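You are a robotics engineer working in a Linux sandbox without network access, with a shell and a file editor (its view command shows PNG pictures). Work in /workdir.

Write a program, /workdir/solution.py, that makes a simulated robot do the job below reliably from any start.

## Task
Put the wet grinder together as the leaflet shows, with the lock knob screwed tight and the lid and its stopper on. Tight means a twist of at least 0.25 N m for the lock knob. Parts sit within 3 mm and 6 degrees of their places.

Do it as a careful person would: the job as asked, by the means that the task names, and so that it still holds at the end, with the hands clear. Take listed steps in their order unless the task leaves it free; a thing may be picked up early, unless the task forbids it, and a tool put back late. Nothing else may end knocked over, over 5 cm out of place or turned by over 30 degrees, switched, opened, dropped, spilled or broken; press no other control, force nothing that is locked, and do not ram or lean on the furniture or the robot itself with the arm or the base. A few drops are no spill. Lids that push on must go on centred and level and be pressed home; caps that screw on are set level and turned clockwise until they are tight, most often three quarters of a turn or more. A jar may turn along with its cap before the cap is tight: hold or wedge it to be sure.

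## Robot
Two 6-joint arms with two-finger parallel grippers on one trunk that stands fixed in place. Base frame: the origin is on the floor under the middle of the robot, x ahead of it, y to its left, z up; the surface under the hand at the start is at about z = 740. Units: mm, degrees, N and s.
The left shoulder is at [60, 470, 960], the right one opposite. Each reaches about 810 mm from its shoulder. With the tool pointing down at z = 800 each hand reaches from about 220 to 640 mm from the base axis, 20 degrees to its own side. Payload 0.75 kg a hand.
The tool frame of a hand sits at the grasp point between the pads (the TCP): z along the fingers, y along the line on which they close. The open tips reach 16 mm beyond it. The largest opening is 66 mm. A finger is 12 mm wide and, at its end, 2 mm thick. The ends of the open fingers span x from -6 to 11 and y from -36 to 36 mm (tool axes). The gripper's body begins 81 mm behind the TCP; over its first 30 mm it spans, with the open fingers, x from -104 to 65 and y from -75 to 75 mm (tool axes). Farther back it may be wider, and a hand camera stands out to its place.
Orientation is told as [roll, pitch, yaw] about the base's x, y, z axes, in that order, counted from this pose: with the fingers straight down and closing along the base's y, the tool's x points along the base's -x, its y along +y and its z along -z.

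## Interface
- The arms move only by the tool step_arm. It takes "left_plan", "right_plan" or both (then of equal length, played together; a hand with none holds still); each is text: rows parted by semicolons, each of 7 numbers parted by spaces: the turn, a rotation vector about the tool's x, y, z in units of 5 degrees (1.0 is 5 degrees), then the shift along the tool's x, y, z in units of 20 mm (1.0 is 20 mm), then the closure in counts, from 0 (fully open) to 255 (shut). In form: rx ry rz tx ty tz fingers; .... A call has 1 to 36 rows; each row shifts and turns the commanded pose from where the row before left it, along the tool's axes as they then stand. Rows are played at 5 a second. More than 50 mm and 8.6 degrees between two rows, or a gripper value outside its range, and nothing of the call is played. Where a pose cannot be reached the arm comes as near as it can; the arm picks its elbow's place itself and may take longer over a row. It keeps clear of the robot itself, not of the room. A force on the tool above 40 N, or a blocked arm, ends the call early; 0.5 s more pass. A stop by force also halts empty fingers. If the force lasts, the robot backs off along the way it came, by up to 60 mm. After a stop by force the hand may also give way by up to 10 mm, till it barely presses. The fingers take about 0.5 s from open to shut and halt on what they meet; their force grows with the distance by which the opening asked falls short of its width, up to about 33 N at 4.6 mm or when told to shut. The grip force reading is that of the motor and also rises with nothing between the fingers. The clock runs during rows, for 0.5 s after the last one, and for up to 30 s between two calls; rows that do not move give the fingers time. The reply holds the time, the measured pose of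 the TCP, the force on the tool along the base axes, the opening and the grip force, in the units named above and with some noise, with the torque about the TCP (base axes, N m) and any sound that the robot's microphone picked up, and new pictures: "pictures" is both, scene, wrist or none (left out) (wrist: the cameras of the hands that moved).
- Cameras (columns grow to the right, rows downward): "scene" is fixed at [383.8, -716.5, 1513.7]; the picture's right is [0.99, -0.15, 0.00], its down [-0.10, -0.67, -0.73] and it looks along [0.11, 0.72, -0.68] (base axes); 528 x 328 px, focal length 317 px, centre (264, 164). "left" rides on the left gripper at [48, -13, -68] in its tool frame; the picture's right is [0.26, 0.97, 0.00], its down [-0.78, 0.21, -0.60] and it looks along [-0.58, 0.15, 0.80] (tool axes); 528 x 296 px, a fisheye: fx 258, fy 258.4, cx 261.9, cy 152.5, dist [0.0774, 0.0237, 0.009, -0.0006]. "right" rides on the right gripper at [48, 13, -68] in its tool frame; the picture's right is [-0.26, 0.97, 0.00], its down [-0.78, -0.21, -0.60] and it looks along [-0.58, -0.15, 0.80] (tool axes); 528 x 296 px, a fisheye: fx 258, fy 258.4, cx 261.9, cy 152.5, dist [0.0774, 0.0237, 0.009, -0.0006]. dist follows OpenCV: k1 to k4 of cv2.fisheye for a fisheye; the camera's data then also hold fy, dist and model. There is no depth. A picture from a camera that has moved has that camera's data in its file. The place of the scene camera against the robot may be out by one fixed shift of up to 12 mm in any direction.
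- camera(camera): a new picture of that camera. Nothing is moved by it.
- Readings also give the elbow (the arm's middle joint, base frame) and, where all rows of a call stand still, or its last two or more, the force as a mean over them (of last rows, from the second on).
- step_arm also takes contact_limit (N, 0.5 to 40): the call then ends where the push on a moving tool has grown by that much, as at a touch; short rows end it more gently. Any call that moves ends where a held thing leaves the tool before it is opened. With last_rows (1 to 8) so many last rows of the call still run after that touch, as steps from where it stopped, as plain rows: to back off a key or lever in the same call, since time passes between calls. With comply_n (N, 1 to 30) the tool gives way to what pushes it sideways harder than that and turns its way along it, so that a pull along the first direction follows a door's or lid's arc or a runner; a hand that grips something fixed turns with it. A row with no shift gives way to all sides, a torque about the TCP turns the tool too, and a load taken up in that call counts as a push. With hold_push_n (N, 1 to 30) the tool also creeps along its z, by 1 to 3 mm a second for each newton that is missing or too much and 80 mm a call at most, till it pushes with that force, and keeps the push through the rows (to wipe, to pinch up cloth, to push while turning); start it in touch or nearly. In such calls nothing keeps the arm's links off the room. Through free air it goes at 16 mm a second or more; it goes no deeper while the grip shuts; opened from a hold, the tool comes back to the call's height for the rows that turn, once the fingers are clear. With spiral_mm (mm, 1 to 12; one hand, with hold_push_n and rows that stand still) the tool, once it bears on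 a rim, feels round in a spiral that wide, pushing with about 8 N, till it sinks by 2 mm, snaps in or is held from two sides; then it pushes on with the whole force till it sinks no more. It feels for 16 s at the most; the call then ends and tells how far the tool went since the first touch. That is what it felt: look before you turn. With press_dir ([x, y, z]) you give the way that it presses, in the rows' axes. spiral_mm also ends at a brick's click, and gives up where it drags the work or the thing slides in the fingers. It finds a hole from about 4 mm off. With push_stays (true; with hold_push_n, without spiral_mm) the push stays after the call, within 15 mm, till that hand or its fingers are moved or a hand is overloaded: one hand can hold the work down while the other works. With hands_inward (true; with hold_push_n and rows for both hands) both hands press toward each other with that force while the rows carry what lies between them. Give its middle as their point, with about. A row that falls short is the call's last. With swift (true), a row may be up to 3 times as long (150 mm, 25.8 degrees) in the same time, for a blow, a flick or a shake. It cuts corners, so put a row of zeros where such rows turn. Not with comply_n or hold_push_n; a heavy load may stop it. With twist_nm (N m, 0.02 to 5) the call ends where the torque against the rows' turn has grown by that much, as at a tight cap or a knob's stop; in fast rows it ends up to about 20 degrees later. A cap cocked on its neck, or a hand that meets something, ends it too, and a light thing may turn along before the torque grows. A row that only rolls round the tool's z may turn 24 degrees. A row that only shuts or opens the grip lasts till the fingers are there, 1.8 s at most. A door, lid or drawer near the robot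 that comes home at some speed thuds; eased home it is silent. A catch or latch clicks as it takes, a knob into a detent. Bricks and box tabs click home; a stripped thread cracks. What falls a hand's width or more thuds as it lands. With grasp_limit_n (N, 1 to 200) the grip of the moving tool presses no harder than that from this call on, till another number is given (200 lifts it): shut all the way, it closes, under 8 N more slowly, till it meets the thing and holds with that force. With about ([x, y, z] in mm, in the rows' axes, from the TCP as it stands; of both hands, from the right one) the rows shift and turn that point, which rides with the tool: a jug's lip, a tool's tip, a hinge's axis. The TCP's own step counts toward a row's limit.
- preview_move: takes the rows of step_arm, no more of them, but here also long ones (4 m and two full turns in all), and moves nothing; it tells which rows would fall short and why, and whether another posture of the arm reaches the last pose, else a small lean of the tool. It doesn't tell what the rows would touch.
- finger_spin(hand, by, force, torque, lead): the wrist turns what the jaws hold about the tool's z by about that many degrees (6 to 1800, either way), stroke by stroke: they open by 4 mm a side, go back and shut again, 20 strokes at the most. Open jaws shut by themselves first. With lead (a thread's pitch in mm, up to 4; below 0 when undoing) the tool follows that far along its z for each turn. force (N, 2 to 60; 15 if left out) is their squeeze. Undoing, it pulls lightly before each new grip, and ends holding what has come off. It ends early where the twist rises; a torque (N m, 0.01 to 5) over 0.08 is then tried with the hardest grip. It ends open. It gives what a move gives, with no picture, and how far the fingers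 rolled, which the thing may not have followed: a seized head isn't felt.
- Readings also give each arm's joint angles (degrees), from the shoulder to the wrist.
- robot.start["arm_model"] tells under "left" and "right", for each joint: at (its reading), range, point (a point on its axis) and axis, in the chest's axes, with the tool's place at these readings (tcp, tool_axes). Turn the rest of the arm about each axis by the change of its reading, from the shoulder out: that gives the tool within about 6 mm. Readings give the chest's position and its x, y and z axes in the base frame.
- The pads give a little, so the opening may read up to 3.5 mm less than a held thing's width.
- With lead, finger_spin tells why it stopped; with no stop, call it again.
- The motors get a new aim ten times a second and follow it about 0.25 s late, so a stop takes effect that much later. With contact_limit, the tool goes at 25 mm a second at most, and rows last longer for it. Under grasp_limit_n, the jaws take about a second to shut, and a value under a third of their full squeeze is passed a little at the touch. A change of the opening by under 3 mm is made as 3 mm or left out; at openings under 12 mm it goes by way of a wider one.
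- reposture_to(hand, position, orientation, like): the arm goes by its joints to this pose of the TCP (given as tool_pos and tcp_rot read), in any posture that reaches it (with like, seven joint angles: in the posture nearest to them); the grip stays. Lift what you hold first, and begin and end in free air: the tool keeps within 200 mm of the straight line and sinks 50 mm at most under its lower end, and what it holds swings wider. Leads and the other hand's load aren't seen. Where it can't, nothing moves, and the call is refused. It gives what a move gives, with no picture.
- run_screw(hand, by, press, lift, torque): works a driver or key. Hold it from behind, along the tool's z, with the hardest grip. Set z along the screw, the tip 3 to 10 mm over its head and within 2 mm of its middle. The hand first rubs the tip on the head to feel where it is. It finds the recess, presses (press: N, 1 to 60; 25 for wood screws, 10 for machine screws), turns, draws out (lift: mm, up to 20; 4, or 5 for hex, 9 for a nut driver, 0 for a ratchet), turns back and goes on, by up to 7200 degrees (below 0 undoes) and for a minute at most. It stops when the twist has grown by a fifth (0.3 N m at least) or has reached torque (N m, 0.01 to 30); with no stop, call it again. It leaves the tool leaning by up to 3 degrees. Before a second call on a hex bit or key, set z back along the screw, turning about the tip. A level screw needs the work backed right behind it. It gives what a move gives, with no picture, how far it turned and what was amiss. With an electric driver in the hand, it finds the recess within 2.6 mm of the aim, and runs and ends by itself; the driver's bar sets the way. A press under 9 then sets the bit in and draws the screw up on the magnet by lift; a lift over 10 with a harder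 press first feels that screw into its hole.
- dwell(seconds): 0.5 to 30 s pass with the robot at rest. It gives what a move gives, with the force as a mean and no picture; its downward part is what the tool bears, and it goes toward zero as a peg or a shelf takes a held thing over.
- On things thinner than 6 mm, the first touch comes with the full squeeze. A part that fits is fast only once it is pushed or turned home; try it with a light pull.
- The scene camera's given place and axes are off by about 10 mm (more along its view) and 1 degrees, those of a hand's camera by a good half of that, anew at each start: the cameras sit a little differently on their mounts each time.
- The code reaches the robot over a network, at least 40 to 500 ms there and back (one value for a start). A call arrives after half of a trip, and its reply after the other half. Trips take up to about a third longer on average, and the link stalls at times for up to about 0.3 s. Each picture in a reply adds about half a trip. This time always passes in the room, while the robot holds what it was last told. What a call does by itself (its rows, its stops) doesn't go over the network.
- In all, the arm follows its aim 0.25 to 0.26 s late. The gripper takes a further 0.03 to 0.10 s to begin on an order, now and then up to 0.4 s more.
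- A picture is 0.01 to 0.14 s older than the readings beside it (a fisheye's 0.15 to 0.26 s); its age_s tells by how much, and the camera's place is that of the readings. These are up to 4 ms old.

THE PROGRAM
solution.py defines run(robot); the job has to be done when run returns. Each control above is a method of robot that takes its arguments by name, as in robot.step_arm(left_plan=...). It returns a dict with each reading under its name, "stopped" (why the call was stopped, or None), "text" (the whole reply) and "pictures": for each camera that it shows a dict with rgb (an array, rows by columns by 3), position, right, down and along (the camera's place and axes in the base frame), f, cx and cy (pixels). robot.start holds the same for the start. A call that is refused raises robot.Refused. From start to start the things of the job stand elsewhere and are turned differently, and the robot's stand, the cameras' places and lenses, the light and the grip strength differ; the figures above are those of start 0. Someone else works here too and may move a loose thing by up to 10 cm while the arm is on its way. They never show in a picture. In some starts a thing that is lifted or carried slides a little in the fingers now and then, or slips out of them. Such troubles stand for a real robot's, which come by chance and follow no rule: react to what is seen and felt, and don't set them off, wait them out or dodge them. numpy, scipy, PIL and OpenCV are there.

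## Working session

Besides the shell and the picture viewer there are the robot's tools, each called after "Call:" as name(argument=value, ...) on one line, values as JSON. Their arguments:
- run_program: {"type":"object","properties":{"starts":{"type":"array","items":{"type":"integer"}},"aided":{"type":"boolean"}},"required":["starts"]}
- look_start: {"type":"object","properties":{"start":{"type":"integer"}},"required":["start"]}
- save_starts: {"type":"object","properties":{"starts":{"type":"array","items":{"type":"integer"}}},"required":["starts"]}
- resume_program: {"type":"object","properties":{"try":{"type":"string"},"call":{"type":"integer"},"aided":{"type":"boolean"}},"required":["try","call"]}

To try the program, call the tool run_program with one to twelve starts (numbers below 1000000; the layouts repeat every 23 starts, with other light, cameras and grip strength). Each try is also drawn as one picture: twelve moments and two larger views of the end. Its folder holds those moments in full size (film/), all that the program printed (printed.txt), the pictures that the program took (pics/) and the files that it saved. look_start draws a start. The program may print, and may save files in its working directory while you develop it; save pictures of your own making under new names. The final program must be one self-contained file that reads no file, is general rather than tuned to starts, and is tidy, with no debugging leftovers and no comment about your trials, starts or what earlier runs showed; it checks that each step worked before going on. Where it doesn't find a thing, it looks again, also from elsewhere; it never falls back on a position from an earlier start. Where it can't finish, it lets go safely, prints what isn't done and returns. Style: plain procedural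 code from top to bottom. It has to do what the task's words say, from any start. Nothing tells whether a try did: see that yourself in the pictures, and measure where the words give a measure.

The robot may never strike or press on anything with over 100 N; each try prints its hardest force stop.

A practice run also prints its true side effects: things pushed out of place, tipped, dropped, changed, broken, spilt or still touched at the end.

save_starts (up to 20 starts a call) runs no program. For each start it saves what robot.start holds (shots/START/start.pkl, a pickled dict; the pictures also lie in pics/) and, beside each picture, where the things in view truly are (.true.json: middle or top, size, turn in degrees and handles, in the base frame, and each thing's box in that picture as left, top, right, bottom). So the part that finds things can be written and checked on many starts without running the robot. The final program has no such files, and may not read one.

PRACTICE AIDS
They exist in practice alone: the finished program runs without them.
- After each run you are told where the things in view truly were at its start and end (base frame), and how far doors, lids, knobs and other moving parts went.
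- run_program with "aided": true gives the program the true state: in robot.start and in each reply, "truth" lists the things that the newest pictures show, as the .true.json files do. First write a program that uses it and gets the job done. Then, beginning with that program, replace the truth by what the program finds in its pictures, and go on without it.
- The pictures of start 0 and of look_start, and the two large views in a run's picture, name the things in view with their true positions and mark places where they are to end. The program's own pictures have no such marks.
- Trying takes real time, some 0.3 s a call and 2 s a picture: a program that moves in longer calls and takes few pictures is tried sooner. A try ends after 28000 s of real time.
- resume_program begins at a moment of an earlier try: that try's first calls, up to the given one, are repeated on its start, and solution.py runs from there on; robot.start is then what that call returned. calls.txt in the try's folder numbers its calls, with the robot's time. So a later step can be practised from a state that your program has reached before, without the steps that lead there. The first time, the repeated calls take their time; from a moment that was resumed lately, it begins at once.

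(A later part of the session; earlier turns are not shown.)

```bash
cd /workdir && cat src/55_travel.py src/60_survey.py src/65_handling.py
```

```text
# ---------------------------------------------------------------- travelling and looking

MARGIN = 25.0
LEVERS = np.array([10.0, 11.0, 8.0, 4.0, 4.0, 2.0])


def room(hand, q, things):
    """How far the arm is from the things, the trunk and the bounds of its work space."""
    moving = carried(hand, q)
    x, y, z = np.array([apply(moving[1][1], (0, 0, depth)) for depth in (0, -HAND_LENGTH)]).T
    return min(gap(moving, things), x.min() - 150, 780 - np.abs(y).max(), 1500 - z.max())


def passable(hand, a, b, things, ends):
    """Whether the straight way in joint angles keeps its margin, which may shrink toward tight ends."""
    way = np.linspace(a, b, int(norm((b - a) * LEVERS) / 20) + 2)
    for k in np.argsort(np.arange(len(way)) * 0.618 % 1)[::-1]:
        needed = min([MARGIN] + [free - 1.5 + 0.15 * norm((way[k] - end) * LEVERS) for end, free in ends])
        if room(hand, way[k], things) < needed:
            return False
    return True


def route(hand, goal):
    """Corners of a free way to these joint angles."""
    start, things = state.arms[hand].q, obstacles(hand)
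    ends = [(q, room(hand, q, things)) for q in (start, goal)]
    if passable(hand, start, goal, things, ends):
        return [start, goal]
    random, nodes = np.random.default_rng(1), []
    for q in (start, goal):
        tool = true_tool(hand, q)
        nodes += [joints_for(hand, pose) for z in (30, 70, 130) for pose in (raised(tool, z), tool @ shift(z=-z))]
        nodes += [q - (0, up, out, 0, 0, 0) for up, out in ((8, 0), (20, 0), (35, 0), (20, -15), (40, -30))]
    for share in random.uniform(0, 1, 90):
        nodes.append(start + share * (goal - start) + random.normal((0, -18, 5, 0, 0, 0), (15, 14, 18, 12, 15, 15)))
    nodes = [start, goal] + [q for q in nodes if slack(q) > 1 and room(hand, q, things) > min(MARGIN, ends[0][1], ends[1][1])]
    lengths, checked = norm((np.array(nodes)[:, None] - nodes) * LEVERS) + 40, set()
    while len(checked) < 250:
        before = dijkstra(lengths, indices=1, return_predecessors=True)[1]
        if before[0] < 0:
            break
        chain = [0]
        while chain[-1] != 1:
            chain.append(before[chain[-1]])
        for a, b in zip(chain, chain[1:]):
            if (a, b) not in checked:
                checked.add((a, b))
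                if not passable(hand, nodes[a], nodes[b], things, ends):
                    lengths[a, b] = lengths[b, a] = np.inf
                    break
        else:
            return [nodes[k] for k in chain]
    raise Trouble("no free way for the %s arm" % hand)


def travel(hand, pose, pace=1.0):
    """Takes the tool to a pose by a free way."""
    goal = joints_for(hand, pose)
    if slack(goal) < 0:
        raise Trouble("the %s arm cannot reach there" % hand)
    reply = follow(hand, timed(hand, route(hand, goal), pace))
    if reply["stopped"] or np.abs(state.arms[hand].q - goal).max() > 6:
        raise Trouble("the %s arm was stopped on its way: %s" % (hand, reply["stopped"]))


def park(hand):
    place = (300, -SENSE[hand] * 400, 1080)
    travel(hand, pointing(place, bearing(hand, place), 5))


def pictures(*hands):
    """New pictures from the cameras of these hands, at rest."""
    reply = play({hand: [state.arms[hand].aim] * 2 for hand in hands}, pictures="wrist")
    return [make_view(hand, reply["pictures"][hand]) for hand in hands]


def viewpoint(hand, points, direction, away, things=None):
    """A tool pose from which the camera sees the points, from about so far away and about along a direction."""
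    things, middle = obstacles(hand) if things is None else things, np.mean(points, 0)
    eye, sight = lens(hand)[:3, 3], unit((-0.42, -0.12 * SENSE[hand], 0.9))
    turns = np.array([pointing(middle, bearing(hand, middle) + azimuth, lean, spin) for azimuth in range(-90, 91, 15)
                      for lean in range(0, 106, 15) for spin in range(-150, 151, 30)])
    scales = np.array([1.0, 1.25, 1.6, 2.1])
    tools = np.concatenate([turns @ frame(-eye - away * scale * sight) for scale in scales])
    costs = 0.5 * strain(hand, tools) + np.repeat(3 * (scales - 1), len(turns))
    costs += (angle(tools[:, :3, :3] @ sight, direction) / 20) ** 2 + norm((joints_for(hand, tools) - state.arms[hand].q) * LEVERS) / 1500
    best, looked = (np.inf, None), 0
    for k in np.argsort(costs)[:600]:
        if not costs[k] < best[0] or looked > 40:
            break
        if room(hand, joints_for(hand, tools[k]), things) > MARGIN:
            hidden, looked = 1 - unhidden(things, points, apply(tools[k], eye)).mean(), looked + 1
            best = min(best, (costs[k] + 12 * hidden, tools[k]), key=lambda choice: choice[0])
    if best[1] is None:
        raise Trouble("no place for the %s camera to look from" % hand)
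    return best[1]


def line_of_sight(azimuth, dip):
    return (rz(azimuth) @ ry(dip))[:3, 0]


def look(hand, points, direction, away):
    travel(hand, viewpoint(hand, np.reshape(points, (-1, 3)), direction, away))
    return pictures(hand)[0]


# ---------------------------------------------------------------- surveying the table

SURVEY = {  # place of the tool, direction of its lean from the arm's own, lean, spin
    LEFT: [((300, 330, 1090), 0, 5, 0), ((330, 520, 980), -10, 10, 60), ((330, 540, 940), 30, 25, 140),
           ((480, 440, 1000), 35, 20, 70), ((520, 440, 960), -35, 35, -20), ((620, 380, 960), -30, 50, -110),
           ((450, 400, 1000), 0, 0, -160), ((380, 330, 1060), -40, 25, -130), ((420, 200, 1090), 20, 10, -60),
           ((480, 180, 1080), 30, 45, 10), ((440, 60, 1080), -10, 35, 60), ((330, 190, 1090), 0, 5, 20),
           ((300, 300, 1030), -10, 10, 30)],
    RIGHT: [((300, -330, 1050), 0, 5, 0), ((330, -520, 960), 10, 10, -60), ((330, -500, 920), -30, 25, -140),
            ((480, -420, 960), -35, 20, -70), ((520, -420, 920), 35, 35, 20), ((620, -340, 940), 30, 50, 110),
            ((450, -350, 960), 0, 0, 160), ((380, -300, 1000), 40, 25, 130), ((520, -240, 1040), -20, 10, 60),
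            ((620, -220, 1020), -10, 45, -10), ((440, -220, 1030), 10, 25, -60), ((320, -240, 980), 10, 5, -50),
            ((290, -110, 990), 0, 10, 70)],
}
THINGS = ("board", "mat", "leaflet", "base", "drum", "lid", "roller 1", "roller 2", "wiper 1", "wiper 2", "holder",
          "plate", "stopper", "knob", "ring")


def survey():
    """Takes pictures of the table with both hands, from above all that stands on it."""
    views = []
    for stations in zip(*SURVEY.values()):
        paths = {}
        for hand, (place, azimuth, lean, spin) in zip(SURVEY, stations):
            goal = joints_for(hand, pointing(place, bearing(hand, place) + azimuth, lean, spin))
            paths[hand] = timed(hand, [state.arms[hand].aim, goal])
        count = max(map(len, paths.values()))
        if play({hand: path + path[-1:] * (count - len(path)) for hand, path in paths.items()})["stopped"]:
            raise Trouble("an arm was stopped while looking round")
        views += pictures(*HANDS)
    return views


def turn_to_vents(pose, views):
    """The base's pose turned so that its x axis, along which the post's flat lies, runs through the vents."""
    y, z = np.meshgrid(np.arange(-26, 27, 2.0), np.arange(28, 82.0))
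    patch, evidence = np.dstack([np.full_like(y, 122), y, z]), np.zeros(2)
    for quarter in range(4):
        face = apply(pose @ rz(90 * quarter), patch)
        for view in views:
            way, pixels = view.pose[:3, 3] - face[27, 13], project(view, face)
            sharpness = unit(way) @ (pose @ rz(90 * quarter))[:3, 0] * view.focal[0] / norm(way)
            if sharpness > 0.35 and sample(view.clear, pixels).min() > 0.9:
                rows = sample(view.rgb.astype(np.float32), pixels).mean(1)
                light = np.log(rows.sum(1) + 30)
                ripple = np.std((light - np.convolve(light, np.ones(9) / 9, "same"))[5:-5])
                red = np.percentile(likeness("red", view.hand, rows), 70)
                evidence[quarter % 2] += sharpness ** 2 * np.clip(red * ripple / 0.03 - 1, -1, 1)
    return pose if evidence[0] > evidence[1] else pose @ rz(90)


def note(name, pose):
    state.poses[name] = pose
    if name == "base":
        state.poses["post"] = pose
    if name == "leaflet":
        state.poses["leaflet 2"], state.poses["leaflet 3"] = pose @ shift(y=-200), pose @ shift(y=200)


def nearer_hand(point):
    return LEFT if point[1] > 0 else RIGHT


def look_around(point, away, turn=0):
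    """Pictures of a place from three sides."""
    hand = nearer_hand(point)
    spots = np.c_[circle(60, 8), np.zeros(8)] + point
    return [look(hand, spots, line_of_sight(bearing(hand, point) + turn + azimuth, 60), away) for azimuth in (-100, 20, 140)]


def find(name, views):
    """Finds a thing in the pictures; where they leave a doubt it looks closer, and then all over the table."""
    places = [(x, y, TABLE + 30) for y in (-250, 0, 400) for x in (380, 620)]
    state.poses.pop(name, None)
    for attempt in range(5):
        pose, share = search(name, views)
        if share > SIGNS[kind_of(name)][4] - 0.04 * (attempt + 1):
            return note(name, turn_to_vents(pose, views) if name == "base" else pose)
        if attempt % 2 == 0 and share > 0.15:
            views = views + look_around(apply(pose, shape_of(name).middle), 150 + shape_of(name).radius, 40 * attempt)
        else:
            views = [view for place in places for view in look_around(np.array(place), 280, 40 * attempt)]
    raise Trouble("the %s was not found" % name)


def take_stock():
    """Calibrates both arms and their cameras, and finds everything on the table."""
    views = survey()
    calibrate(views)
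    balance_colours(views)
    find_jaws(views)
    state.table_edge = table_edge(views)
    doubtful = []
    for name in THINGS:
        pose, share = search(name, views)
        if share > 0:
            note(name, turn_to_vents(pose, views) if name == "base" else pose)
        if share < SIGNS[kind_of(name)][4] - 0.04 and name not in ("board", "mat", "leaflet"):
            doubtful.append(name)
    for name in doubtful:
        find(name, views)


# ---------------------------------------------------------------- picking up and putting down

WEIGHTS = {"drum": 14.0, "roller": 4.7, "lid": 2.0}


def holder_of(name):
    return next((hand for hand, (held, _) in state.held.items() if held == name), None)


def move(hand, goal, pace=0.5):
    """A straight move that is not meant to touch anything."""
    reply = glide(hand, goal, pace)
    if reply["stopped"]:
        raise Trouble("the %s arm was stopped: %s" % (hand, reply["stopped"]))


def confirm(hand, name):
    """Fits a resting part to a new picture; if it is not where it was, its place is forgotten."""
    pose, share = fit(name, state.poses[name], pictures(hand), looseness(name, state.poses[name], 4))
    if share < 0.55 * SIGNS[kind_of(name)][4]:
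        state.lost[name] = state.poses.pop(name)[:3, 3]
        raise Trouble("the %s is not where it was" % name)
    note(name, pose)


def measure_grasp(hand, views):
    """Fits the held part's pose in the hand."""
    name, grasp = state.held[hand]
    grasp, share = fit(name, grasp, views, (3, 1, 3, 2, 5, 2), hand, pivot=inv(grasp)[:3, 3])
    state.held[hand] = name, grasp
    return share


def close_on(hand, name, grip):
    """Shuts the fingers and checks by their opening that they have the part."""
    set_grip(hand, SHUT, grasp_limit_n=10 if name == "ring" else 200)
    hold_still(hand, 4)
    if not -5 < state.arms[hand].opening - grip.width < 4:
        set_grip(hand, closure_for(grip.width + 14))
        raise Trouble("the %s hand did not get hold of the %s" % (hand, name))


def pick_up(hand, name, plan):
    set_grip(hand, OPEN)
    travel(hand, raised(state.poses[name] @ plan.grip.tool, HOVER))
    confirm(hand, name)
    state.arms[hand].grip = closure_for(plan.opening)
    move(hand, raised(state.poses[name] @ plan.grip.tool, 20))
    confirm(hand, name)
    goal = state.poses[name] @ plan.grip.tool
    settle(hand, raised(goal, 20), tolerance=(1.5, 1.5, 5), tries=3)
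    move(hand, raised(goal, 1), 0.3)
    settle(hand, goal, tolerance=(1.2, 1.2, 1), tries=4)
    close_on(hand, name, plan.grip)
    slip = inv(goal) @ tool_pose(hand)
    state.held[hand] = name, shift(-slip[0, 3], 0, -slip[2, 3]) @ inv(plan.grip.closed)
    state.arms[hand].load = WEIGHTS.get(kind_of(name), 0.0)
    del state.poses[name]
    move(hand, raised(tool_pose(hand), HOVER), 0.3)
    measure_grasp(hand, pictures(hand))


def let_go(hand, opening, rise):
    """Takes the part's weight off the arm, opens the fingers and raises them off the part."""
    arm, (name, grasp) = state.arms[hand], state.held.pop(hand)
    state.poses[name] = tool_pose(hand) @ grasp
    arm.load, arm.droop = 0.0, np.zeros(6)
    play({hand: timed_again(hand, np.linspace(arm.aim, arm.q + arm.sag, 4)[1:])})
    set_grip(hand, closure_for(opening))
    move(hand, raised(tool_pose(hand), rise), 0.4)


def put_down(hand, place, opening):
    """Stands the held part on the table."""
    name = state.held[hand][0]
    travel(hand, raised(place @ inv(state.held[hand][1]), HOVER))
    measure_grasp(hand, pictures(hand))
    goal = place @ inv(state.held[hand][1])
    move(hand, raised(goal, 8))
    settle(hand, raised(goal, 6), tolerance=(3, 3, 2), tries=2)
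    glide(hand, raised(goal, -2), 0.15, learn=0)
    let_go(hand, opening, HOVER)
    state.poses[name] = set_down(name, frame(state.poses[name][:3, 3], place[:3, :3]))


def locate_base():
    """Fits the base to pictures from both sides."""
    base, views = state.poses["base"], []
    for hand in HANDS:
        for azimuth in (-25, 35):
            sight = line_of_sight(bearing(hand, base[:3, 3]) + azimuth, 35)
            views.append(look(hand, apply(base, [(0, 0, z) for z in (140, 180, 220)]) - 20 * sight, sight, 240))
    pose, share = fit("base", base, views, (5, 5, 0.7, 0.3, 0.3, 9))
    if share < 0.5:
        find("base", views)
    else:
        note("base", pose)
    pose = fit("base", state.poses["base"], views, (2, 2, 0.7, 0.3, 0.3, 2))[0]
    note("base", fit("post", pose, views, (1.5, 1.5, 0.7, 0.2, 0.2, 0))[0])


def draw_base(step):
    """Slides the base by its post, low down so that it cannot tip."""
    base, arm = state.poses["base"], state.arms[LEFT]
    turned_base = frame(base[:3, 3]) @ rz(heading(-step))
    plan = plan_carry(LEFT, "post", turned_base, [frame(step) @ turned_base], 10)
    if plan is None:
        raise Trouble("no way to take hold of the post")
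    grip = turned_base @ plan.grip.tool
    set_grip(LEFT, OPEN)
    travel(LEFT, grip @ shift(z=-70))
    seen, share = fit("post", base, pictures(LEFT), (4, 4, 0.7, 0.2, 0.2, 0))
    if share < 0.2:
        raise Trouble("the base is not where it was")
    grip = frame(seen[:3, 3] - base[:3, 3]) @ grip
    move(LEFT, grip)
    settle(LEFT, grip, tolerance=(1.5, 1.5, 2), tries=3)
    close_on(LEFT, "post", plan.grip)
    for _ in range(int(norm(step) / 5) + 20):
        gone = (tool_pose(LEFT) - grip)[:3, 3] @ unit(step)
        if gone > norm(step) - 3:
            break
        change = joints_for(LEFT, frame(unit(step) * min(gone + 12, norm(step))) @ grip) - arm.q
        if play({LEFT: timed_again(LEFT, np.linspace(arm.aim, arm.aim + 0.8 * change, 3)[1:])})["stopped"]:
            break
    note("base", frame((tool_pose(LEFT) - grip)[:3, 3] * (1, 1, 0)) @ seen)
    play({LEFT: timed(LEFT, [arm.aim, arm.q + SAG], 0.3)})
    set_grip(LEFT, OPEN)
    move(LEFT, tool_pose(LEFT) @ shift(z=-70))


def bring_base_near():
    """Draws the base into the left arm's reach; it may turn as it slides, so this goes by short pulls."""
    for attempt in range(6):
        locate_base()
        step = plan_drag()
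        if norm(step) < 20 or attempt == 5:
            return
        park(RIGHT)
        draw_base(step / np.ceil(norm(step) / 100))
```

```bash
cd /workdir && cat src/70_fitting_parts.py src/dev.py mk.py dv.py /tmp/main.py; cat /tmp/lg.py /tmp/ed.py
```

```text
# ---------------------------------------------------------------- putting parts in place

STAGES = {  # what a part is lined up with; heights over its seat at which it is lined up and to which it then goes
    "drum": ("post", ((143, 105), (97, 60), (60, -3))), "holder": ("post", ((112, 68), (63, 25), (21, -3))),
    "roller": ("holder", ((58, 20),)), "wiper": ("holder", ((59, 20),)),
    "plate": ("post", ((47, 4),)), "ring": ("post", ((31, 4),)), "knob": ("post", ((18, 5),)),
    "lid": ("drum", ((62, 22), (16, -3))), "stopper": ("lid", ((18, -3),)),
}


def across(view, point):
    """Projection onto the plane square to the line of sight."""
    sight = unit(point - view.pose[:3, 3])
    return np.eye(3) - np.outer(sight, sight)


def misplacement(name, target, views):
    """How far the held part truly is from where the arm's angles put it, measured against its target."""
    part, shifts = tool_pose(LEFT) @ state.held[LEFT][1], (2.5, 2.5, 2.5, 0, 0, 0)
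    weights, total = 0.02 * np.eye(3), np.zeros(3)
    for view in views:
        seen, share = fit(name, part, [view], shifts)
        goal, goal_share = fit(target, state.poses[target], [view], shifts)
        if share > 0.2:
            weight = across(view, part[:3, 3]) * (1 if goal_share > 0.25 else 0.1)
            weights += weight
            total += weight @ ((seen - part) - (goal - state.poses[target]) * (goal_share > 0.25))[:3, 3]
    return np.linalg.solve(weights, total)


def watch(name, goal):
    """Brings the right camera to where it sees the held part and its target from the side."""
    target, stages = STAGES[kind_of(name)]
    skin = apply(state.poses[target], shape_of(target).skin)
    part = apply(raised(goal, stages[0][0]), shape_of(name).skin)
    middle = np.r_[goal[:2, 3], part[:, 2].min()]
    points = np.concatenate([cloud[np.argsort(norm(cloud - middle))[:40:2]] for cloud in (skin, part)])
    things = obstacles(RIGHT) + carried(LEFT, joints_for(LEFT, raised(goal, stages[-1][1]) @ inv(state.held[LEFT][1])))
    dip = 35 if target == "holder" else 8
    travel(RIGHT, viewpoint(RIGHT, points, line_of_sight(bearing(RIGHT, middle), dip), 130 + 0.6 * shape_of(name).radius, things))


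def lower_into_place(name, goal):
    """Lines the held part up by both cameras and lowers it, stage by stage; where it catches it starts over."""
    target, stages = STAGES[kind_of(name)]
    error = np.zeros(3)

    def tool_at(height):
        return frame(-error) @ raised(goal, height) @ inv(state.held[LEFT][1])

    travel(LEFT, tool_at(stages[0][0] + 15))
    watch(name, goal)
    for above, below in stages:
        for attempt in range(5):
            move(LEFT, tool_at(above + 2), 0.3)
            views = pictures(LEFT, RIGHT)
            measure_grasp(LEFT, views)
            error = misplacement(name, target, views)
            miss = settle(LEFT, tool_at(above), inv(inv(state.held[LEFT][1]))[:3, 3], (0.4, 0.4, 2))
            glide(LEFT, tool_at(below), 0.15, learn=0)
            short = tool_pose(LEFT)[2, 3] - tool_at(max(below, 0))[2, 3]
            print("   stage", above, "error", error, "miss", miss, "short %.1f" % short, "off", (tool_pose(LEFT) - tool_at(below))[:3, 3], state.arms[LEFT].force)
            if short < 3:
                break
        else:
            raise Trouble("the %s does not go into its place" % name)


def seat_poses(name):
    """The poses in which a part sits on the base."""
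    seats = SEATS[kind_of(name)][0]
    return twins_of(name, state.poses["base"] @ seats[name.endswith("2")])


def mount(name):
    kind = kind_of(name)
    stages = STAGES[kind][1]
    low = max(stages[-1][1], 0)
    goals, rise = [raised(goal, low) for goal in seat_poses(name)], stages[0][0] + 15 - low
    plan = plan_carry(LEFT, name, state.poses[name], goals, rise)
    if plan is None:
        relay = plan_relay(name, goals, rise)
        if relay is None:
            raise Trouble("no way to fetch the %s" % name)
        park(LEFT)
        pick_up(RIGHT, name, relay)
        put_down(RIGHT, relay.goal, relay.release)
        park(RIGHT)
        checkpoint(name + " relayed")
        plan = plan_carry(LEFT, name, state.poses[name], goals, rise)
    park(RIGHT)
    pick_up(LEFT, name, plan)
    checkpoint(name + " held")
    goal = raised(plan.goal, -low)
    lower_into_place(name, goal)
    let_go(LEFT, plan.release, HOVER)
    state.poses[name] = goal
    pictures(LEFT, RIGHT)
    checkpoint(name + " on")


import pickle, time, os, sys, base64, zlib, traceback
np.set_printoptions(precision=2, suppress=True, linewidth=200)
def dlog(name, **kw):
    with open('log.pkl','ab') as f: pickle.dump((name, kw), f)
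def snapshot():
    return {k:v for k,v in vars(state).items() if k not in ('robot','shapes','grips')}
def pp(T): return np.r_[T[:3,3],heading(T[:2,0]),angle(T[:3,2],UP)].round(1)
class Spy:
    def __init__(s, robot): s.r=robot; s.start=robot.start; s.Refused=robot.Refused; s.n=0; s.last=robot.start; dlog('start',reply=robot.start)
    def __getattr__(s, k):
        f=getattr(s.r,k)
        def g(**kw):
            r=f(**kw); s.n+=1; s.last=r
            dlog(k, n=s.n, args=kw, reply=dict(r), aims={h:a.aim.copy() for h,a in state.arms.items() if hasattr(a,'aim')}, state=snapshot() if r.get('pictures') else None)
            if r.get('stopped'): print('   [%d] stopped: %s'%(s.n,r['stopped']))
            for l in r['text'].split('\n'):
                if 'sound' in l or 'fell short' in l or 'heard' in l: print('   [%d]'%s.n,l[:200])
            return r
        return g
def checkpoint(tag):
    dlog('checkpoint',tag=tag,n=state.robot.n,state=snapshot(),reply={}); print('== %s: call %d t %.0f cpu %.0f'%(tag,state.robot.n,state.robot.last['t'],time.process_time()),flush=True)
def restore(robot):
    robot=Spy(robot); state.robot,state.shapes,state.grips=robot,make_shapes(),{}
    n,s=pickle.loads(zlib.decompress(base64.b64decode(RESUME))); vars(state).update(s); robot.n=n; take_readings(robot.start); return robot
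def traced(name,fmt):
    f=globals()[name]
    def g(*a,**k):
        r=f(*a,**k); t=fmt(r,*a,**k)
        if t: print('   [%d] %s %s'%(state.robot.n,name,t),flush=True)
        return r
    globals()[name]=g
def tracing():
    traced('search',lambda r,n,v:len(v)!=26 and '%s %s %.2f'%(n,pp(r[0]),r[1]))
    traced('fit',lambda r,n,p,v,s,c=None,**k: sys._getframe(2).f_code.co_name not in ('search','refine','<genexpr>','<listcomp>','find_jaws') and '%s in %s by %s: %.2f d %s'%(n,sys._getframe(2).f_code.co_name,''.join(x.hand[0] for x in v),r[1],np.r_[apply(r[0],shape_of(n).middle)-apply(p,shape_of(n).middle),untwist(r[0]@inv(p))[3:]].round(1)))
    traced('close_on',lambda r,h,n,g:'%s %s opening %.1f'%(h,n,state.arms[h].opening))
    traced('plan_drag',lambda r:'%s from %s'%(r,pp(state.poses['base'])))
    traced('draw_base',lambda r,s:'%s'%pp(state.poses['base']))
"mk.py [run tag]: build solution.py with dev hooks; with a run and a checkpoint tag, embed that state for resume_program"
import sys,glob,pickle,zlib,base64,ast
src=''.join(open(f).read() for f in sorted(glob.glob('/workdir/src/[0-9]*.py')))+open('/workdir/src/dev.py').read()
if len(sys.argv)>2:
    f=open(glob.glob('/workdir/runs/%s/log.pkl'%sys.argv[1])[0],'rb'); ck=None
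    while True:
        try: n,k=pickle.load(f)
        except Exception: break
        if n=='checkpoint' and k['tag']==sys.argv[2]: ck=k
    st=ck['state']
    import numpy as np
    for a in st['arms'].values():
        for key,v in (('load',0.0),('droop',np.zeros(6))):
            if not hasattr(a,key): setattr(a,key,v)
    src+='RESUME=%r\n'%base64.b64encode(zlib.compress(pickle.dumps((ck['n'],st)))).decode(); print('call',ck['n'])
src+=open('/tmp/main.py').read(); ast.parse(src); open('/workdir/solution.py','w').write(src)
"offline helpers: replay logs with the source modules"
import glob, pickle, sys, time, os
_src=''.join(open(f).read() for f in sorted(glob.glob('/workdir/src/[0-9]*.py')))
open('/workdir/tmp/_all.py','w').write(_src)
exec(compile(_src,'/workdir/tmp/_all.py','exec'))
from tools import grid
np.set_printoptions(precision=2, suppress=True, linewidth=200)
def load(run):
    d=glob.glob(f'/workdir/runs/{run}') or glob.glob(f'/workdir/runs/{run}*'); f=open(d[0]+'/log.pkl','rb'); L=[]
    while True:
        try: L.append(pickle.load(f))
        except Exception: return L
def restart(L):
    r=L[0][1]['reply']
    if len(r.get('pictures') or {})<3: r=load('013_start0')[0][1]['reply']
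    begin(SimpleNamespace(start=r,reposture_to=lambda **k:r,Refused=KeyError))
def bgr(rgb): return np.ascontiguousarray(rgb[:,:,::-1])
def survey_views(L):
    restart(L); V=[]
    for n,k in L[1:]:
        r=k['reply']
        if 'left_tool_pos' in r: take_readings(r)
        for h,p in (r.get('pictures') or {}).items():
            if h!='scene': V.append(make_view(h,p))
    return V
def sviews(s):
    V=survey_views(load('010_start%d'%s)); E=pickle.load(open(f'/workdir/tmp/cal_{s}.pkl','rb'))
    for h in HANDS: state.arms[h].errors=E[h]; state.arms[h].stand=mounting(h,E[h])
    balance_colours(V)
    for v in V: v.pose=true_camera(v.hand,v.q)
    return V
def oldviews(run='006'):
    from tools import log
    sviews(0); V=[]
    for n,r in log(run):
        take_readings(r)
        for h,p in r['pictures'].items(): V.append(make_view(h,p))
    return V
def rect(v,o,u,w,hw,hh,k=2,gridmm=20,gamma=1):
    a,b=np.meshgrid(np.arange(-hw*k,hw*k+1)/k,-np.arange(-hh*k,hh*k+1)/k)
    X=np.array(o)+a[...,None]*np.array(u)+b[...,None]*np.array(w); uv=project(v,X).astype(np.float32)
    im=cv2.remap(bgr(v.rgb),uv,None,cv2.INTER_CUBIC)
    if gamma!=1: im=(255*(im/255.)**gamma).astype(np.uint8)
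    ov=im.copy()
    for x in range(-(hw//gridmm)*gridmm,hw+1,gridmm):
        cv2.line(ov,((x+hw)*k,0),((x+hw)*k,2*hh*k),(255,255,0),1); cv2.putText(im,str(x),((x+hw)*k+2,2*hh*k-3),0,.35,(0,255,255),1)
    for y in range(-(hh//gridmm)*gridmm,hh+1,gridmm):
        cv2.line(ov,(0,(hh-y)*k),(2*hw*k,(hh-y)*k),(255,255,0),1); cv2.putText(im,str(y),(2,(hh-y)*k-2),0,.35,(0,255,255),1)
    return cv2.addWeighted(im,.7,ov,.3,0)
import json
def truth(s):
    T={}
    for c in('scene','left','right'):
        for t in json.load(open(f'/workdir/shots/{s}/pics/000_{c}.true.json'))['things']: T.setdefault(t['name'],{})[tuple(t['centre'])]=t
    return {k:list(v.values()) for k,v in T.items()}
def draw(v,items,k=2,crop=None,hide=True,mode='dots'):
    "items: list of (name,pose)"
    im=cv2.resize(bgr(v.rgb),None,fx=k,fy=k,interpolation=cv2.INTER_CUBIC); P=[]
    for name,pose in items:
        e=visible_edges(shape_of(name),pose,v,surroundings(v,[name]) if hide else [])
        for p,o in zip(e.pixels,e.outline):
            c=((p+.5)*k-.5); cv2.circle(im,tuple((c*16).round().astype(int)),14,(255,0,255) if o else (0,255,0),-1,cv2.LINE_AA,4)
        P.append(e.pixels)
    if crop:
        P=np.concatenate(P); c=(P.min(0)+P.max(0))/2 if len(P) else project(v,items[0][1][:3,3])
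        w,h=(crop,crop) if np.isscalar(crop) else crop
        M=np.float32([[1,0,-(c[0]*k-w/2)//1],[0,1,-(c[1]*k-h/2)//1]]); im=cv2.warpAffine(im,M,(w,h))
    return im
def near_views(V,p,n=6,border=20):
    c=[(norm(v.pose[:3,3]-p),i) for i,v in enumerate(V) if in_picture(v,project(v,p),border) and not finger_mask(v,3)[tuple(project(v,p)[::-1].astype(int))]]
    return [V[i] for _,i in sorted(c)[:n]]
def pp(T): return np.r_[T[:3,3],heading(T[:2,0]),angle(T[:3,2],UP)]
STARTS=(0,1,2,3,4,5,6,8,14,15,21,23)
def descend(f,x,steps,iters=3):
    x=np.array(x,float); steps=np.array(steps,float)*np.ones(len(x)); best=f(x); print('start',best)
    for it in range(iters):
        for i in range(len(x)):
            for sg in (1,-1):
                ok=False
                while True:
                    y=x.copy(); y[i]+=sg*steps[i]; v=f(y)
                    if v>best+1e-4: best,x,ok=v,y,True
                    else: break
                if ok: break
        steps*=.5; print(it,round(best,4),x,flush=True)
    return x
def session(run,upto=None):
    "views of a run with the state at its first checkpoint (or last picture)"
    L=load(run); restart(L); V=[]; last=None
    for n,k in L[1:]:
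        if k.get('state'): last=k['state']
        if n=='checkpoint' and (upto is None or k['tag']==upto): break
    if last:
        import copy
        for h in HANDS:
            for f in('errors','stand','jaws','tint','mount'): setattr(state.arms[h],f,getattr(last['arms'][h],f))
    for n,k in L[1:]:
        r=k['reply']
        if 'left_tool_pos' in r: take_readings(r)
        for h,p in (r.get('pictures') or {}).items():
            if h!='scene':
                state.held=k['state']['held']; v=make_view(h,p); v.n=k['n']; v.poses=k['state']['poses']; V.append(v)
    state.held={}; state.poses=dict(last['poses']); state.table_edge=last.get('table_edge')
    return L,V
def sheet(ims,cols,name='tmp/a.png',scale=1):
    h=max(i.shape[0] for i in ims); w=max(i.shape[1] for i in ims)
    ims=[np.pad(i,((0,h-i.shape[0]),(0,w-i.shape[1]),(0,0))) for i in ims]; ims+=[np.zeros_like(ims[0])]*(-len(ims)%cols)
    cv2.imwrite(name,cv2.resize(np.vstack([np.hstack(ims[i:i+cols]) for i in range(0,len(ims),cols)]),None,fx=scale,fy=scale,interpolation=cv2.INTER_AREA))
def label(im,t): cv2.putText(im,str(t),(4,16),0,.5,(0,0,0),3); cv2.putText(im,str(t),(4,16),0,.5,(255,255,255),1); return im
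def run(robot):
    restore(robot); tracing()
    locate_base()
    checkpoint('base')
    for name in ('drum','holder','roller 1','roller 2'):
        mount(name)
exec(open('/workdir/dv.py').read())
run,h,a,b=sys.argv[1],sys.argv[2],int(sys.argv[3]),int(sys.argv[4])
L,V=session(run,'none'); prev=None
for n,k in L:
    if 'left_tool_pos' in k['reply']:
        take_readings(k['reply']); A=state.arms[h]
        if a<=k.get('n',0)<=b and (h+'_plan' in k['args'] or k['args'].get('hand')==h): print(k['n'],'%.0fs'%k['reply']['t'],n if n!='step_arm' else 'rows %d'%(k['args'][h+'_plan'].count(';')+1),tool_pose(h)[:3,3].round(1),'lag',(k['aims'][h]-A.q).round(1),'F',A.force,'op %.1f'%A.opening,'STOP' if k['reply']['stopped'] else '')
def sub(f,a,b):
    f='/workdir/src/'+f; s=open(f).read(); assert s.count(a)==1,(f,s.count(a),a); open(f,'w').write(s.replace(a,b))
def redef(f,name,new):
    import re
    f='/workdir/src/'+f; s=open(f).read(); m=re.search(r'^def %s\(.*?(?=^\S|\Z)'%name,s,re.S|re.M) 
    i=s.index('\ndef %s('%name)+1; m=re.search(r'\n\n\n(?=\S)|\n*\Z',s[i:]); open(f,'w').write(s[:i]+new.strip('\n')+s[i+m.start():])
```

```bash
cd /workdir && cat src/30_camera.py src/35_calibration.py src/40_fitting.py
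```

```text
# ---------------------------------------------------------------- cameras

def make_view(hand, picture):
    """A hand camera's picture with the joint angles at which it was taken."""
    arm = state.arms[hand]
    q = inverse(hand, picture_pose(picture) @ inv(arm.mount), arm.q[4] < 0)
    view = SimpleNamespace(hand=hand, q=q, pose=true_camera(hand, q), rgb=picture["rgb"],
                           focal=np.array([picture["f"], picture["fy"]]), dist=np.array(picture["dist"]),
                           centre=np.array([picture["cx"], picture["cy"]]),
                           hands={h: (q if h == hand else a.q, a.opening) for h, a in state.arms.items()},
                           held={h: (name, grasp.copy()) for h, (name, grasp) in state.held.items()})
    view.clear = np.pad(~finger_mask(view, 3)[1:-1, 1:-1], 1).astype(np.float32)
    return view


def project(view, points):
    """Pixels of points given in the base frame."""
    p = (np.asarray(points, float) - view.pose[:3, 3]) @ view.pose[:3, :3]
    r = norm(p[..., :2]) + 1e-9
    t = np.arctan2(r, p[..., 2])
    bent = t * np.polyval(np.r_[view.dist[::-1], 1.0], np.minimum(t * t, 2.0))
    return p[..., :2] * (bent / r)[..., None] * view.focal + view.centre


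def camera_rays(view, pixels):
    """Unit rays in the camera's own frame."""
    p = (np.asarray(pixels, float) - view.centre) / view.focal
    r = norm(p) + 1e-9
    t = np.linspace(0, 1.4, 300)
    t = np.interp(r, t * np.polyval(np.r_[view.dist[::-1], 1.0], t * t), t)
    return np.concatenate([p * (np.sin(t) / r)[..., None], np.cos(t)[..., None]], -1)


def rays(view, pixels):
    return camera_rays(view, pixels) @ view.pose[:3, :3].T


def in_picture(view, pixels, border=2.0):
    height, width = view.rgb.shape[:2]
    return ((pixels >= border) & (pixels <= np.array([width, height]) - 1 - border)).all(-1)


def sample(image, pixels):
    """Interpolated picture values at any array of pixels."""
    flat = np.asarray(pixels, np.float32).reshape(-1, 2)
    padded = np.zeros((len(flat) // 1024 * 1024 + 1024, 2), np.float32)
    padded[:len(flat)] = flat
    values = cv2.remap(image, padded.reshape(-1, 1024, 2), None, cv2.INTER_LINEAR, borderMode=cv2.BORDER_REPLICATE)
    return values.reshape((-1,) + image.shape[2:])[:len(flat)].reshape(np.shape(pixels)[:-1] + image.shape[2:])


def finger_mask(view, margin):
    """True where the camera's own fingers may cover the picture."""
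    mask = np.zeros(view.rgb.shape[:2], np.uint8)
    tool = view.pose @ inv(lens(view.hand))
    for pose in finger_poses(tool, view.hands[view.hand][1]):
        corners = apply(pose, block_corners(FINGER))
        cuts = [np.linspace(a, b, 10) for a, b in zip(corners, corners[1:])]
        cuts = project(view, np.concatenate(cuts))
        for a, b in zip(cuts, cuts[1:]):
            cv2.fillConvexPoly(mask, cv2.convexHull(np.r_[a, b].round().astype(np.int32)), 1)
    return cv2.dilate(mask, cv2.getStructuringElement(cv2.MORPH_ELLIPSE, (2 * margin + 1,) * 2)) > 0


# ---------------------------------------------------------------- self-calibration

ERROR_SIZES = np.array([1.5, 1.5, 1.5, 2, 2, 3, 4, 4, 4, 1, 1, 0.4, 1.5, 1.5, 1.5, 0.4, 0.7, 0.05])


def features(view):
    gray = cv2.cvtColor(view.rgb, cv2.COLOR_RGB2GRAY)
    sift = cv2.SIFT_create(1200, contrastThreshold=0.012, enable_precise_upscale=True)
    keys, words = sift.detectAndCompute(gray, (~finger_mask(view, 12)).astype(np.uint8))
    if len(keys) < 2:
        return np.zeros((0, 3)), np.zeros((0, 128), np.float32)
    return camera_rays(view, np.array([k.pt for k in keys])), np.sqrt(words / (words.sum(1, keepdims=True) + 1e-6))


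def closest(origin_a, ray_a, origin_b, ray_b):
    """How far along two rays they pass each other."""
    base, dot = origin_b - origin_a, (ray_a * ray_b).sum(-1)
    a, b = (base * ray_a).sum(-1), (base * ray_b).sum(-1)
    return (a - dot * b) / (1 - dot ** 2 + 1e-9), (dot * a - b) / (1 - dot ** 2 + 1e-9)


def match_views(views, found, gate):
    """Pairs of rays to one point that agree with the camera poses within gate (radians)."""
    pairs = []
    for i, a in enumerate(views):
        for j, b in enumerate(views[:i]):
            (own_a, words_a), (own_b, words_b) = found[i], found[j]
            if min(len(own_a), len(own_b)) < 8 or angle(a.pose[:3, 2], b.pose[:3, 2]) > 100:
                continue
            ray_a, ray_b = own_a @ a.pose[:3, :3].T, own_b @ b.pose[:3, :3].T
            planes = unit(np.cross(b.pose[:3, 3] - a.pose[:3, 3], ray_a))
            likeness = (words_a @ words_b.T) * (np.abs(planes.astype(np.float32) @ ray_b.T.astype(np.float32)) < gate)
            rows, best = np.arange(len(own_a)), likeness.argmax(1)
            first, mutual = likeness[rows, best], likeness.argmax(0)[best] == rows
            likeness[rows, best] = 0
            far_a, far_b = closest(a.pose[:3, 3], ray_a, b.pose[:3, 3], ray_b[best])
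            good = mutual & (first > 0.88) & (1 - first < 0.55 * (1 - likeness.max(1)))
            good &= (np.minimum(far_a, far_b) > 60) & (np.maximum(far_a, far_b) < 1500)
            if good.sum() >= 6:
                pairs += [np.r_[i, j, own_a[k], own_b[best[k]], 0] for k in rows[good][:120]]
    return np.array(pairs).reshape(-1, 9)


def is_wood(rgb):
    r, g, b = np.moveaxis(np.asarray(rgb, np.float32) + 1, -1, 0)
    return (r > 1.12 * g) & (r < 2.0 * g) & (g > 1.12 * b) & (g > 40)


def match_table(views):
    """Pairs of rays to one spot of the table's grain, found by laying the pictures flat on the table."""
    x, y = np.meshgrid(np.arange(200.0, 950), np.arange(-750.0, 750), indexing="ij")
    plane = np.stack([x, y, np.full_like(x, TABLE)], -1)
    flats = []
    for view in views:
        coarse = project(view, plane[::10, ::10]).astype(np.float32)
        grid = np.stack(np.meshgrid(np.arange(x.shape[1]), np.arange(x.shape[0])), -1).astype(np.float32) / 10
        pixels = cv2.remap(coarse, grid, None, cv2.INTER_LINEAR, borderValue=(-99, -99))
        smooth = cv2.GaussianBlur(view.rgb, (0, 0), 1)
        wood = cv2.erode((is_wood(smooth) & ~finger_mask(view, 6)).astype(np.uint8), np.ones((5, 5), np.uint8))
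        usable = cv2.remap(wood, pixels, None, cv2.INTER_NEAREST)
        usable &= cv2.resize((norm(plane[::10, ::10] - view.pose[:3, 3]) < 1.7 * (view.pose[2, 3] - TABLE)).astype(np.uint8), x.shape[::-1])
        gray = np.log(cv2.remap(view.rgb[..., 1].astype(np.float32), pixels, None, cv2.INTER_CUBIC) .clip(0) + 5)
        grain = cv2.GaussianBlur(gray, (0, 0), 1.5) - cv2.GaussianBlur(gray, (0, 0), 5)
        flats.append((grain.astype(np.float16), cv2.erode(usable, np.ones((45, 45), np.uint8))[::25, ::25] > 0))
    pairs = []
    for i, a in enumerate(views):
        for j, b in enumerate(views[:i]):
            for u, v in 25 * np.argwhere(flats[i][1] & flats[j][1]):
                if min(u, v) < 26 or u > x.shape[0] - 27 or v > x.shape[1] - 27:
                    continue
                score = cv2.matchTemplate(flats[j][0][u - 26:u + 27, v - 26:v + 27].astype(np.float32),
                                          flats[i][0][u - 20:u + 21, v - 20:v + 21].astype(np.float32), cv2.TM_CCOEFF_NORMED)
                m, n = np.unravel_index(score.argmax(), score.shape)
                if score[m, n] < 0.8 or min(m, n) == 0 or max(m, n) == 12:
                    continue
                s = score[m - 1:m + 2, n - 1:n + 2]
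                curve = np.array([[s[0, 1] + s[2, 1] - 2 * s[1, 1], (s[2, 2] + s[0, 0] - s[0, 2] - s[2, 0]) / 4],
                                  [0, s[1, 0] + s[1, 2] - 2 * s[1, 1]]])
                curve[1, 0] = curve[0, 1]
                if np.linalg.eigvalsh(curve).max() > -0.002:
                    continue
                step = np.array([m - 6, n - 6]) - np.linalg.solve(curve, [s[2, 1] - s[0, 1], s[1, 2] - s[1, 0]]) / 2
                pairs.append(np.r_[i, j, unit(apply(inv(a.pose), plane[u, v])), unit(apply(inv(b.pose), plane[u, v] + np.r_[step, 0])), 1])
    return np.array(pairs).reshape(-1, 9)


def pair_misses(poses, pairs):
    """In pixels: how far paired rays miss each other, and for the table's grain how far they meet off the table."""
    a, b = poses[pairs[:, 0].astype(int)], poses[pairs[:, 1].astype(int)]
    ray_a, ray_b = np.einsum("nij,nj->ni", a[:, :3, :3], pairs[:, 2:5]), np.einsum("nij,nj->ni", b[:, :3, :3], pairs[:, 5:8])
    base = unit(b[:, :3, 3] - a[:, :3, 3])
    cross_a, cross_b = np.cross(base, ray_a), np.cross(base, ray_b)
    apart = 260 * (cross_a * ray_b).sum(1) / np.hypot(norm(cross_a), norm(cross_b))
    wood = pairs[:, 8] > 0
    spots = [p[wood, :2, 3] + r[wood, :2] * ((TABLE - p[wood, 2, 3]) / r[wood, 2])[:, None] for p, r in ((a, ray_a), (b, ray_b))]
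    return np.r_[apart[~wood], ((spots[0] - spots[1]) * [0.25, 0.5]).ravel()]


def adjust(views, pairs, scales):
    """Fits both arms' errors to the pairs; returns the share of pairs that then agree."""
    errors = np.concatenate([state.arms[hand].errors for hand in HANDS])
    prior = np.tile(0.5 / ERROR_SIZES, 2) ** 2

    def misses(values):
        return pair_misses(np.array([true_camera(v.hand, v.q, values.reshape(2, -1)[HANDS.index(v.hand)]) for v in views]), pairs)

    for k, scale in enumerate(scales):
        miss = misses(errors)
        if k % 3 == 0:
            slopes = np.array([(misses(errors + step) - miss) / 0.01 for step in np.eye(36) * 0.01]).T
        weighted = slopes.T / (1 + (miss / scale) ** 2) ** 2 / max(1.0, scale) ** 2
        errors -= np.linalg.solve(weighted @ slopes + np.diag(prior), weighted @ miss + prior * errors)
    for hand, values in zip(HANDS, errors.reshape(2, -1)):
        state.arms[hand].errors, state.arms[hand].stand = values, mounting(hand, values)
    for view in views:
        view.pose = true_camera(view.hand, view.q)
    return float((np.abs(miss) < 1).mean())


def calibrate(views):
    found = [features(view) for view in views]
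    adjust(views, match_views(views, found, 0.15), np.geomspace(25, 1.5, 12))
    pairs = match_views(views, found, 0.015)
    adjust(views, pairs, np.geomspace(3, 1, 6))
    return adjust(views, np.r_[pairs, match_table(views)], np.geomspace(3, 0.8, 9))


def find_jaws(views):
    """Measures where the open fingers truly are; they are what stays the same in all of a camera's pictures."""
    for hand in HANDS:
        own = [view for view in views if view.hand == hand]
        blank = SimpleNamespace(**vars(own[0]))
        blank.rgb = np.percentile([view.rgb for view in own], 70, axis=0).astype(np.uint8)
        jaws, share = fit("jaws", np.eye(4), [blank], (1.5, 1.5, 1, 0.2, 0.2, 0.6), hand, pivot=(0, 0, 0))
        if share > 0.45:
            state.arms[hand].jaws = state.arms[hand].jaws @ jaws


# ---------------------------------------------------------------- colours

def hues(hand, rgb):
    """Red and blue against green as logarithms, without the camera's cast, and the brightness."""
    rgb = np.asarray(rgb, np.float32) + 6
    tint = state.arms[hand].tint
    return np.log(rgb[..., 0] / rgb[..., 1]) - tint[0], np.log(rgb[..., 2] / rgb[..., 1]) - tint[1], rgb.max(-1) - 6


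def balance_colours(views):
    """Takes each camera's cast from the commonest hue of the table's wood."""
    spots = np.stack(np.meshgrid(np.arange(280, 780, 8), np.arange(-700, 700, 8), TABLE), -1).reshape(-1, 3)
    for hand in HANDS:
        seen = [(view, project(view, spots)) for view in views if view.hand == hand]
        rgb = np.concatenate([sample(view.rgb, pixels[sample(view.clear, pixels) > 0.9]) for view, pixels in seen])
        off = np.transpose(hues(hand, rgb[is_wood(rgb) & (rgb[:, 0] < 240)])[:2]) - (0.33, -0.47)
        cast = np.zeros(2)
        for width in np.geomspace(0.15, 0.06, 12):
            cast = np.average(off, 0, np.exp(-0.5 * (norm(off - cast) / width) ** 2) + 1e-12)
        state.arms[hand].tint = state.arms[hand].tint + cast


def between(value, low, high, soft):
    return np.clip(np.minimum(value - low, high - value) / soft + 0.5, 0, 1)


def likeness(colour, hand, rgb):
    """From 0 to 1: how well pixels suit a named colour."""
    red, blue, light = hues(hand, rgb)
    if colour == "red":
        return between(red + 1.2 * np.minimum(blue, 0), 0.32, 9, 0.2) * between(blue, -0.3, 0.7, 0.15)
    if colour == "orange":
        return between(red - 0.5 * blue, 0.78, 9, 0.15) * between(blue, -9, -0.4, 0.2) * between(light, 90, 999, 30)
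    if colour == "teal":
        return between(red, -9, -0.35, 0.2) * between(blue, -0.45, 0.12, 0.1)
    if colour == "mat":
        return between(blue - red, 0.22, 9, 0.12) * between(blue, 0.08, 9, 0.06)
    if colour == "wood":
        return between(red, 0.1, 0.62, 0.06) * between(blue, -0.9, -0.17, 0.08) * between(light, 45, 999, 10)
    plain = between(red, -0.1, 0.19, 0.08) * between(blue, -0.33, 0.08, 0.08)
    if colour == "cream":
        return plain * between(light, 110, 999, 50)
    if colour == "black":
        return between(light, -99, 85, 40) * between(red, -0.35, 0.3, 0.15) * between(blue, -0.45, 0.3, 0.15)
    return plain


# ---------------------------------------------------------------- fitting shapes to pictures

def surroundings(view, without=()):
    """What may hide things in a picture: the parts, the fingers and the other arm."""
    poses = dict(state.poses)
    poses.update({name: true_tool(hand, view.hands[hand][0]) @ grasp for hand, (name, grasp) in view.held.items()})
    things = [(shape_of(name), pose) for name, pose in poses.items() if name not in without]
    for hand, (q, opening) in view.hands.items():
        if hand != view.hand or "jaws" not in without:
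            things += arm_things(hand, q, opening)[2 if hand == view.hand else 0:]
    return things


def unhidden(things, points, eye):
    """Which points have a free line of sight to the eye."""
    way, length = unit(eye - points), norm(eye - points)
    gone, free, active = np.full(len(points), 1.5), np.ones(len(points), bool), np.arange(len(points))
    middle, spread = points.mean(0), norm(points - points.mean(0)).max()
    line = np.linspace(middle, eye, 12)
    things = [(s, pose) for s, pose in things if norm(line - apply(pose, s.middle)).min() < s.radius + spread + 20]
    while len(active):
        away = distance(things, points[active] + way[active] * gone[active, None], 60.0)
        free[active[away < -0.3]] = False
        gone[active] += np.maximum(away, 0.8 + 0.04 * gone[active])
        active = active[free[active] & (gone[active] < length[active] - 10)]
    return free


def visible_edges(shape, pose, view, things):
    """Points on the outlines and creases that a picture shows, with the way outward from each in the picture."""
    eye = view.pose[:3, 3]
    facing = (shape.normals * (apply(inv(pose), eye) - shape.points)[:, None]).sum(-1) > 0
    outline = facing[:, 0] != facing[:, 1]
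    index = np.flatnonzero((outline | (facing[:, 0] & shape.sharp)) & (shape.colours != "clear"))
    index = index[in_picture(view, project(view, apply(pose, shape.points[index])), 4)]
    if len(index):
        index = index[unhidden(things + [(shape, pose)], apply(pose, shape.points[index] + 0.3 * shape.normals[index].sum(1)), eye)]
    points = apply(pose, shape.points[index])
    pixels = project(view, points)
    along = (project(view, points + 0.1 * shape.steps[index] @ pose[:3, :3].T) - pixels) * 10
    across = unit(along) @ [[0, -1], [1, 0]]
    bulge = project(view, points + 0.1 * shape.normals[index].sum(1) @ pose[:3, :3].T) - pixels
    across *= np.where((bulge * across).sum(1) < 0, -1, 1)[:, None]
    return SimpleNamespace(points=points, pixels=pixels, across=across, outline=outline[index], colours=shape.colours[index],
                           weights=np.minimum(norm(along), 5) / 5 * np.where(outline[index], 1, 0.6))


def edge_peaks(view, edges, offsets):
    """How strongly the picture shows an edge of the right colour at each offset across each point."""
    along = edges.across @ [[0, -1], [1, 0]]
    places = edges.pixels[:, None] + edges.across[:, None] * offsets[:, None]
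    image = view.rgb.astype(np.float32)
    rgb = np.mean([sample(image, places + k * along[:, None]) for k in (-2, -1, 0, 1, 2)], 0)
    change = np.roll(rgb, -2, 1) - np.roll(rgb, 2, 1)
    grey = change.mean(-1)
    slope = np.hypot(grey * np.where(edges.colours == "stone", 0.12, 1)[:, None], 1.2 * norm(change - grey[..., None]))
    peaks = (slope > np.roll(slope, 1, 1)) & (slope >= np.roll(slope, -1, 1)) & in_picture(view, places)
    peaks[:, :4] = peaks[:, -4:] = False
    rival = cv2.dilate(slope.astype(np.float32), np.ones((1, 11), np.uint8))
    strength = peaks * slope ** 2 / (slope ** 2 + 100) * slope / (rival + 1e-6)
    for colour in set(edges.colours) - {"any"}:
        rows = edges.colours == colour
        suits = likeness(colour, view.hand, rgb[rows])
        inner, outer = np.roll(suits, 4, 1), np.roll(suits, -4, 1)
        strength[rows] *= 0.1 + 0.9 * np.where(edges.outline[rows, None], inner * (1 - 0.5 * outer), np.minimum(inner, outer))
    return strength.astype(np.float32)


def spread_peaks(peaks, width):
    """Gives each peak a bell of this width in samples."""
    reach = int(2.5 * width) + 1
    padded = np.pad(peaks, ((0, 0), (reach, reach)))
    return np.max([padded[:, reach + k:reach + k + peaks.shape[1]] * np.float32(np.exp(-0.5 * (k / width) ** 2))
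                   for k in range(-reach, reach + 1)], 0)


def nudge(pose, centre, change):
    """Shifts a pose and turns it about a point, both along the outer axes."""
    return frame(centre) @ twist(change) @ frame(-centre) @ pose


def fit(name, pose, views, spread, carrier=None, rounds=3, pivot=None):
    """Fits a part's pose to pictures, starting within about spread (3 shifts, 3 turns) of it.

    With a carrier, the pose is taken in that hand's tool frame. Returns the pose and the share of its edges found.
    """
    shape, spread = shape_of(name), np.array(spread, float) + 1e-6
    frames = [true_tool(carrier, view.hands[carrier][0]) if carrier else np.eye(4) for view in views]
    things = [surroundings(view, [name]) for view in views]
    random, total, share = np.random.default_rng(0), np.zeros(6), 0.0
    for stage in range(rounds):
        search = spread * (1, 0.35, 0.1, 0.1)[stage]
        centre = apply(pose, shape.middle if pivot is None else pivot)
        slopes, found = [], []
        for view, outer, others in zip(views, frames, things):
            edges = visible_edges(shape, outer @ pose, view, others)
            if len(edges.points) > 3:
                moved = [apply(outer @ nudge(np.eye(4), centre, step) @ inv(outer), edges.points) for step in np.eye(6) * 0.01]
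                slopes.append(((project(view, np.array(moved)) - edges.pixels) * edges.across).sum(-1).T * 100)
                found.append((view, edges))
        if not found:
            return pose, 0.0
        slopes, weights = np.concatenate(slopes), np.concatenate([edges.weights for _, edges in found])
        reach = int(np.clip(2.2 * np.percentile(norm(slopes * search), 80) + 5, 6, 45))
        offsets = np.arange(-reach, reach + 0.1, 0.5)
        peaks = np.concatenate([edge_peaks(view, edges, offsets) for view, edges in found])
        rows, change = np.arange(len(peaks)), np.zeros(6)
        few = rows[::len(rows) // 500 + 1]
        for scale, count in ((1, 1500), (0.4, 400), (0.15, 300))[min(stage, 2):]:
            bells = spread_peaks(peaks[few], max(2.0, 0.7 * scale * np.median(norm(slopes * spread))))
            tries = change + np.r_[np.zeros((1, 6)), random.normal(size=(count, 6))] * spread * scale
            columns = (2 * (tries @ slopes[few].T + reach) + 0.5).clip(0, len(offsets) - 1).astype(int)
            score = bells[np.arange(len(few)), columns] @ weights[few] / weights[few].sum()
            change = tries[np.argmax(score - 0.004 * (((total + tries) / spread) ** 2).sum(1))]
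        for width in (1.5, 1.2, 1.0, 0.8, 0.8, 0.8):
            pull = peaks * np.exp(-0.5 * ((offsets - (slopes @ change)[:, None]) / width) ** 2)
            target = pull @ offsets / (pull.sum(1) + 1e-9)
            weighted = slopes.T * weights * pull.max(1) * 0.3
            change = np.linalg.solve(weighted @ slopes + np.diag(spread ** -2), weighted @ target - total / spread ** 2)
        pose, total = nudge(pose, centre, change), total + change
        share = float(pull.max(1) @ weights / (weights.sum() + 3))
    return pose, share
```

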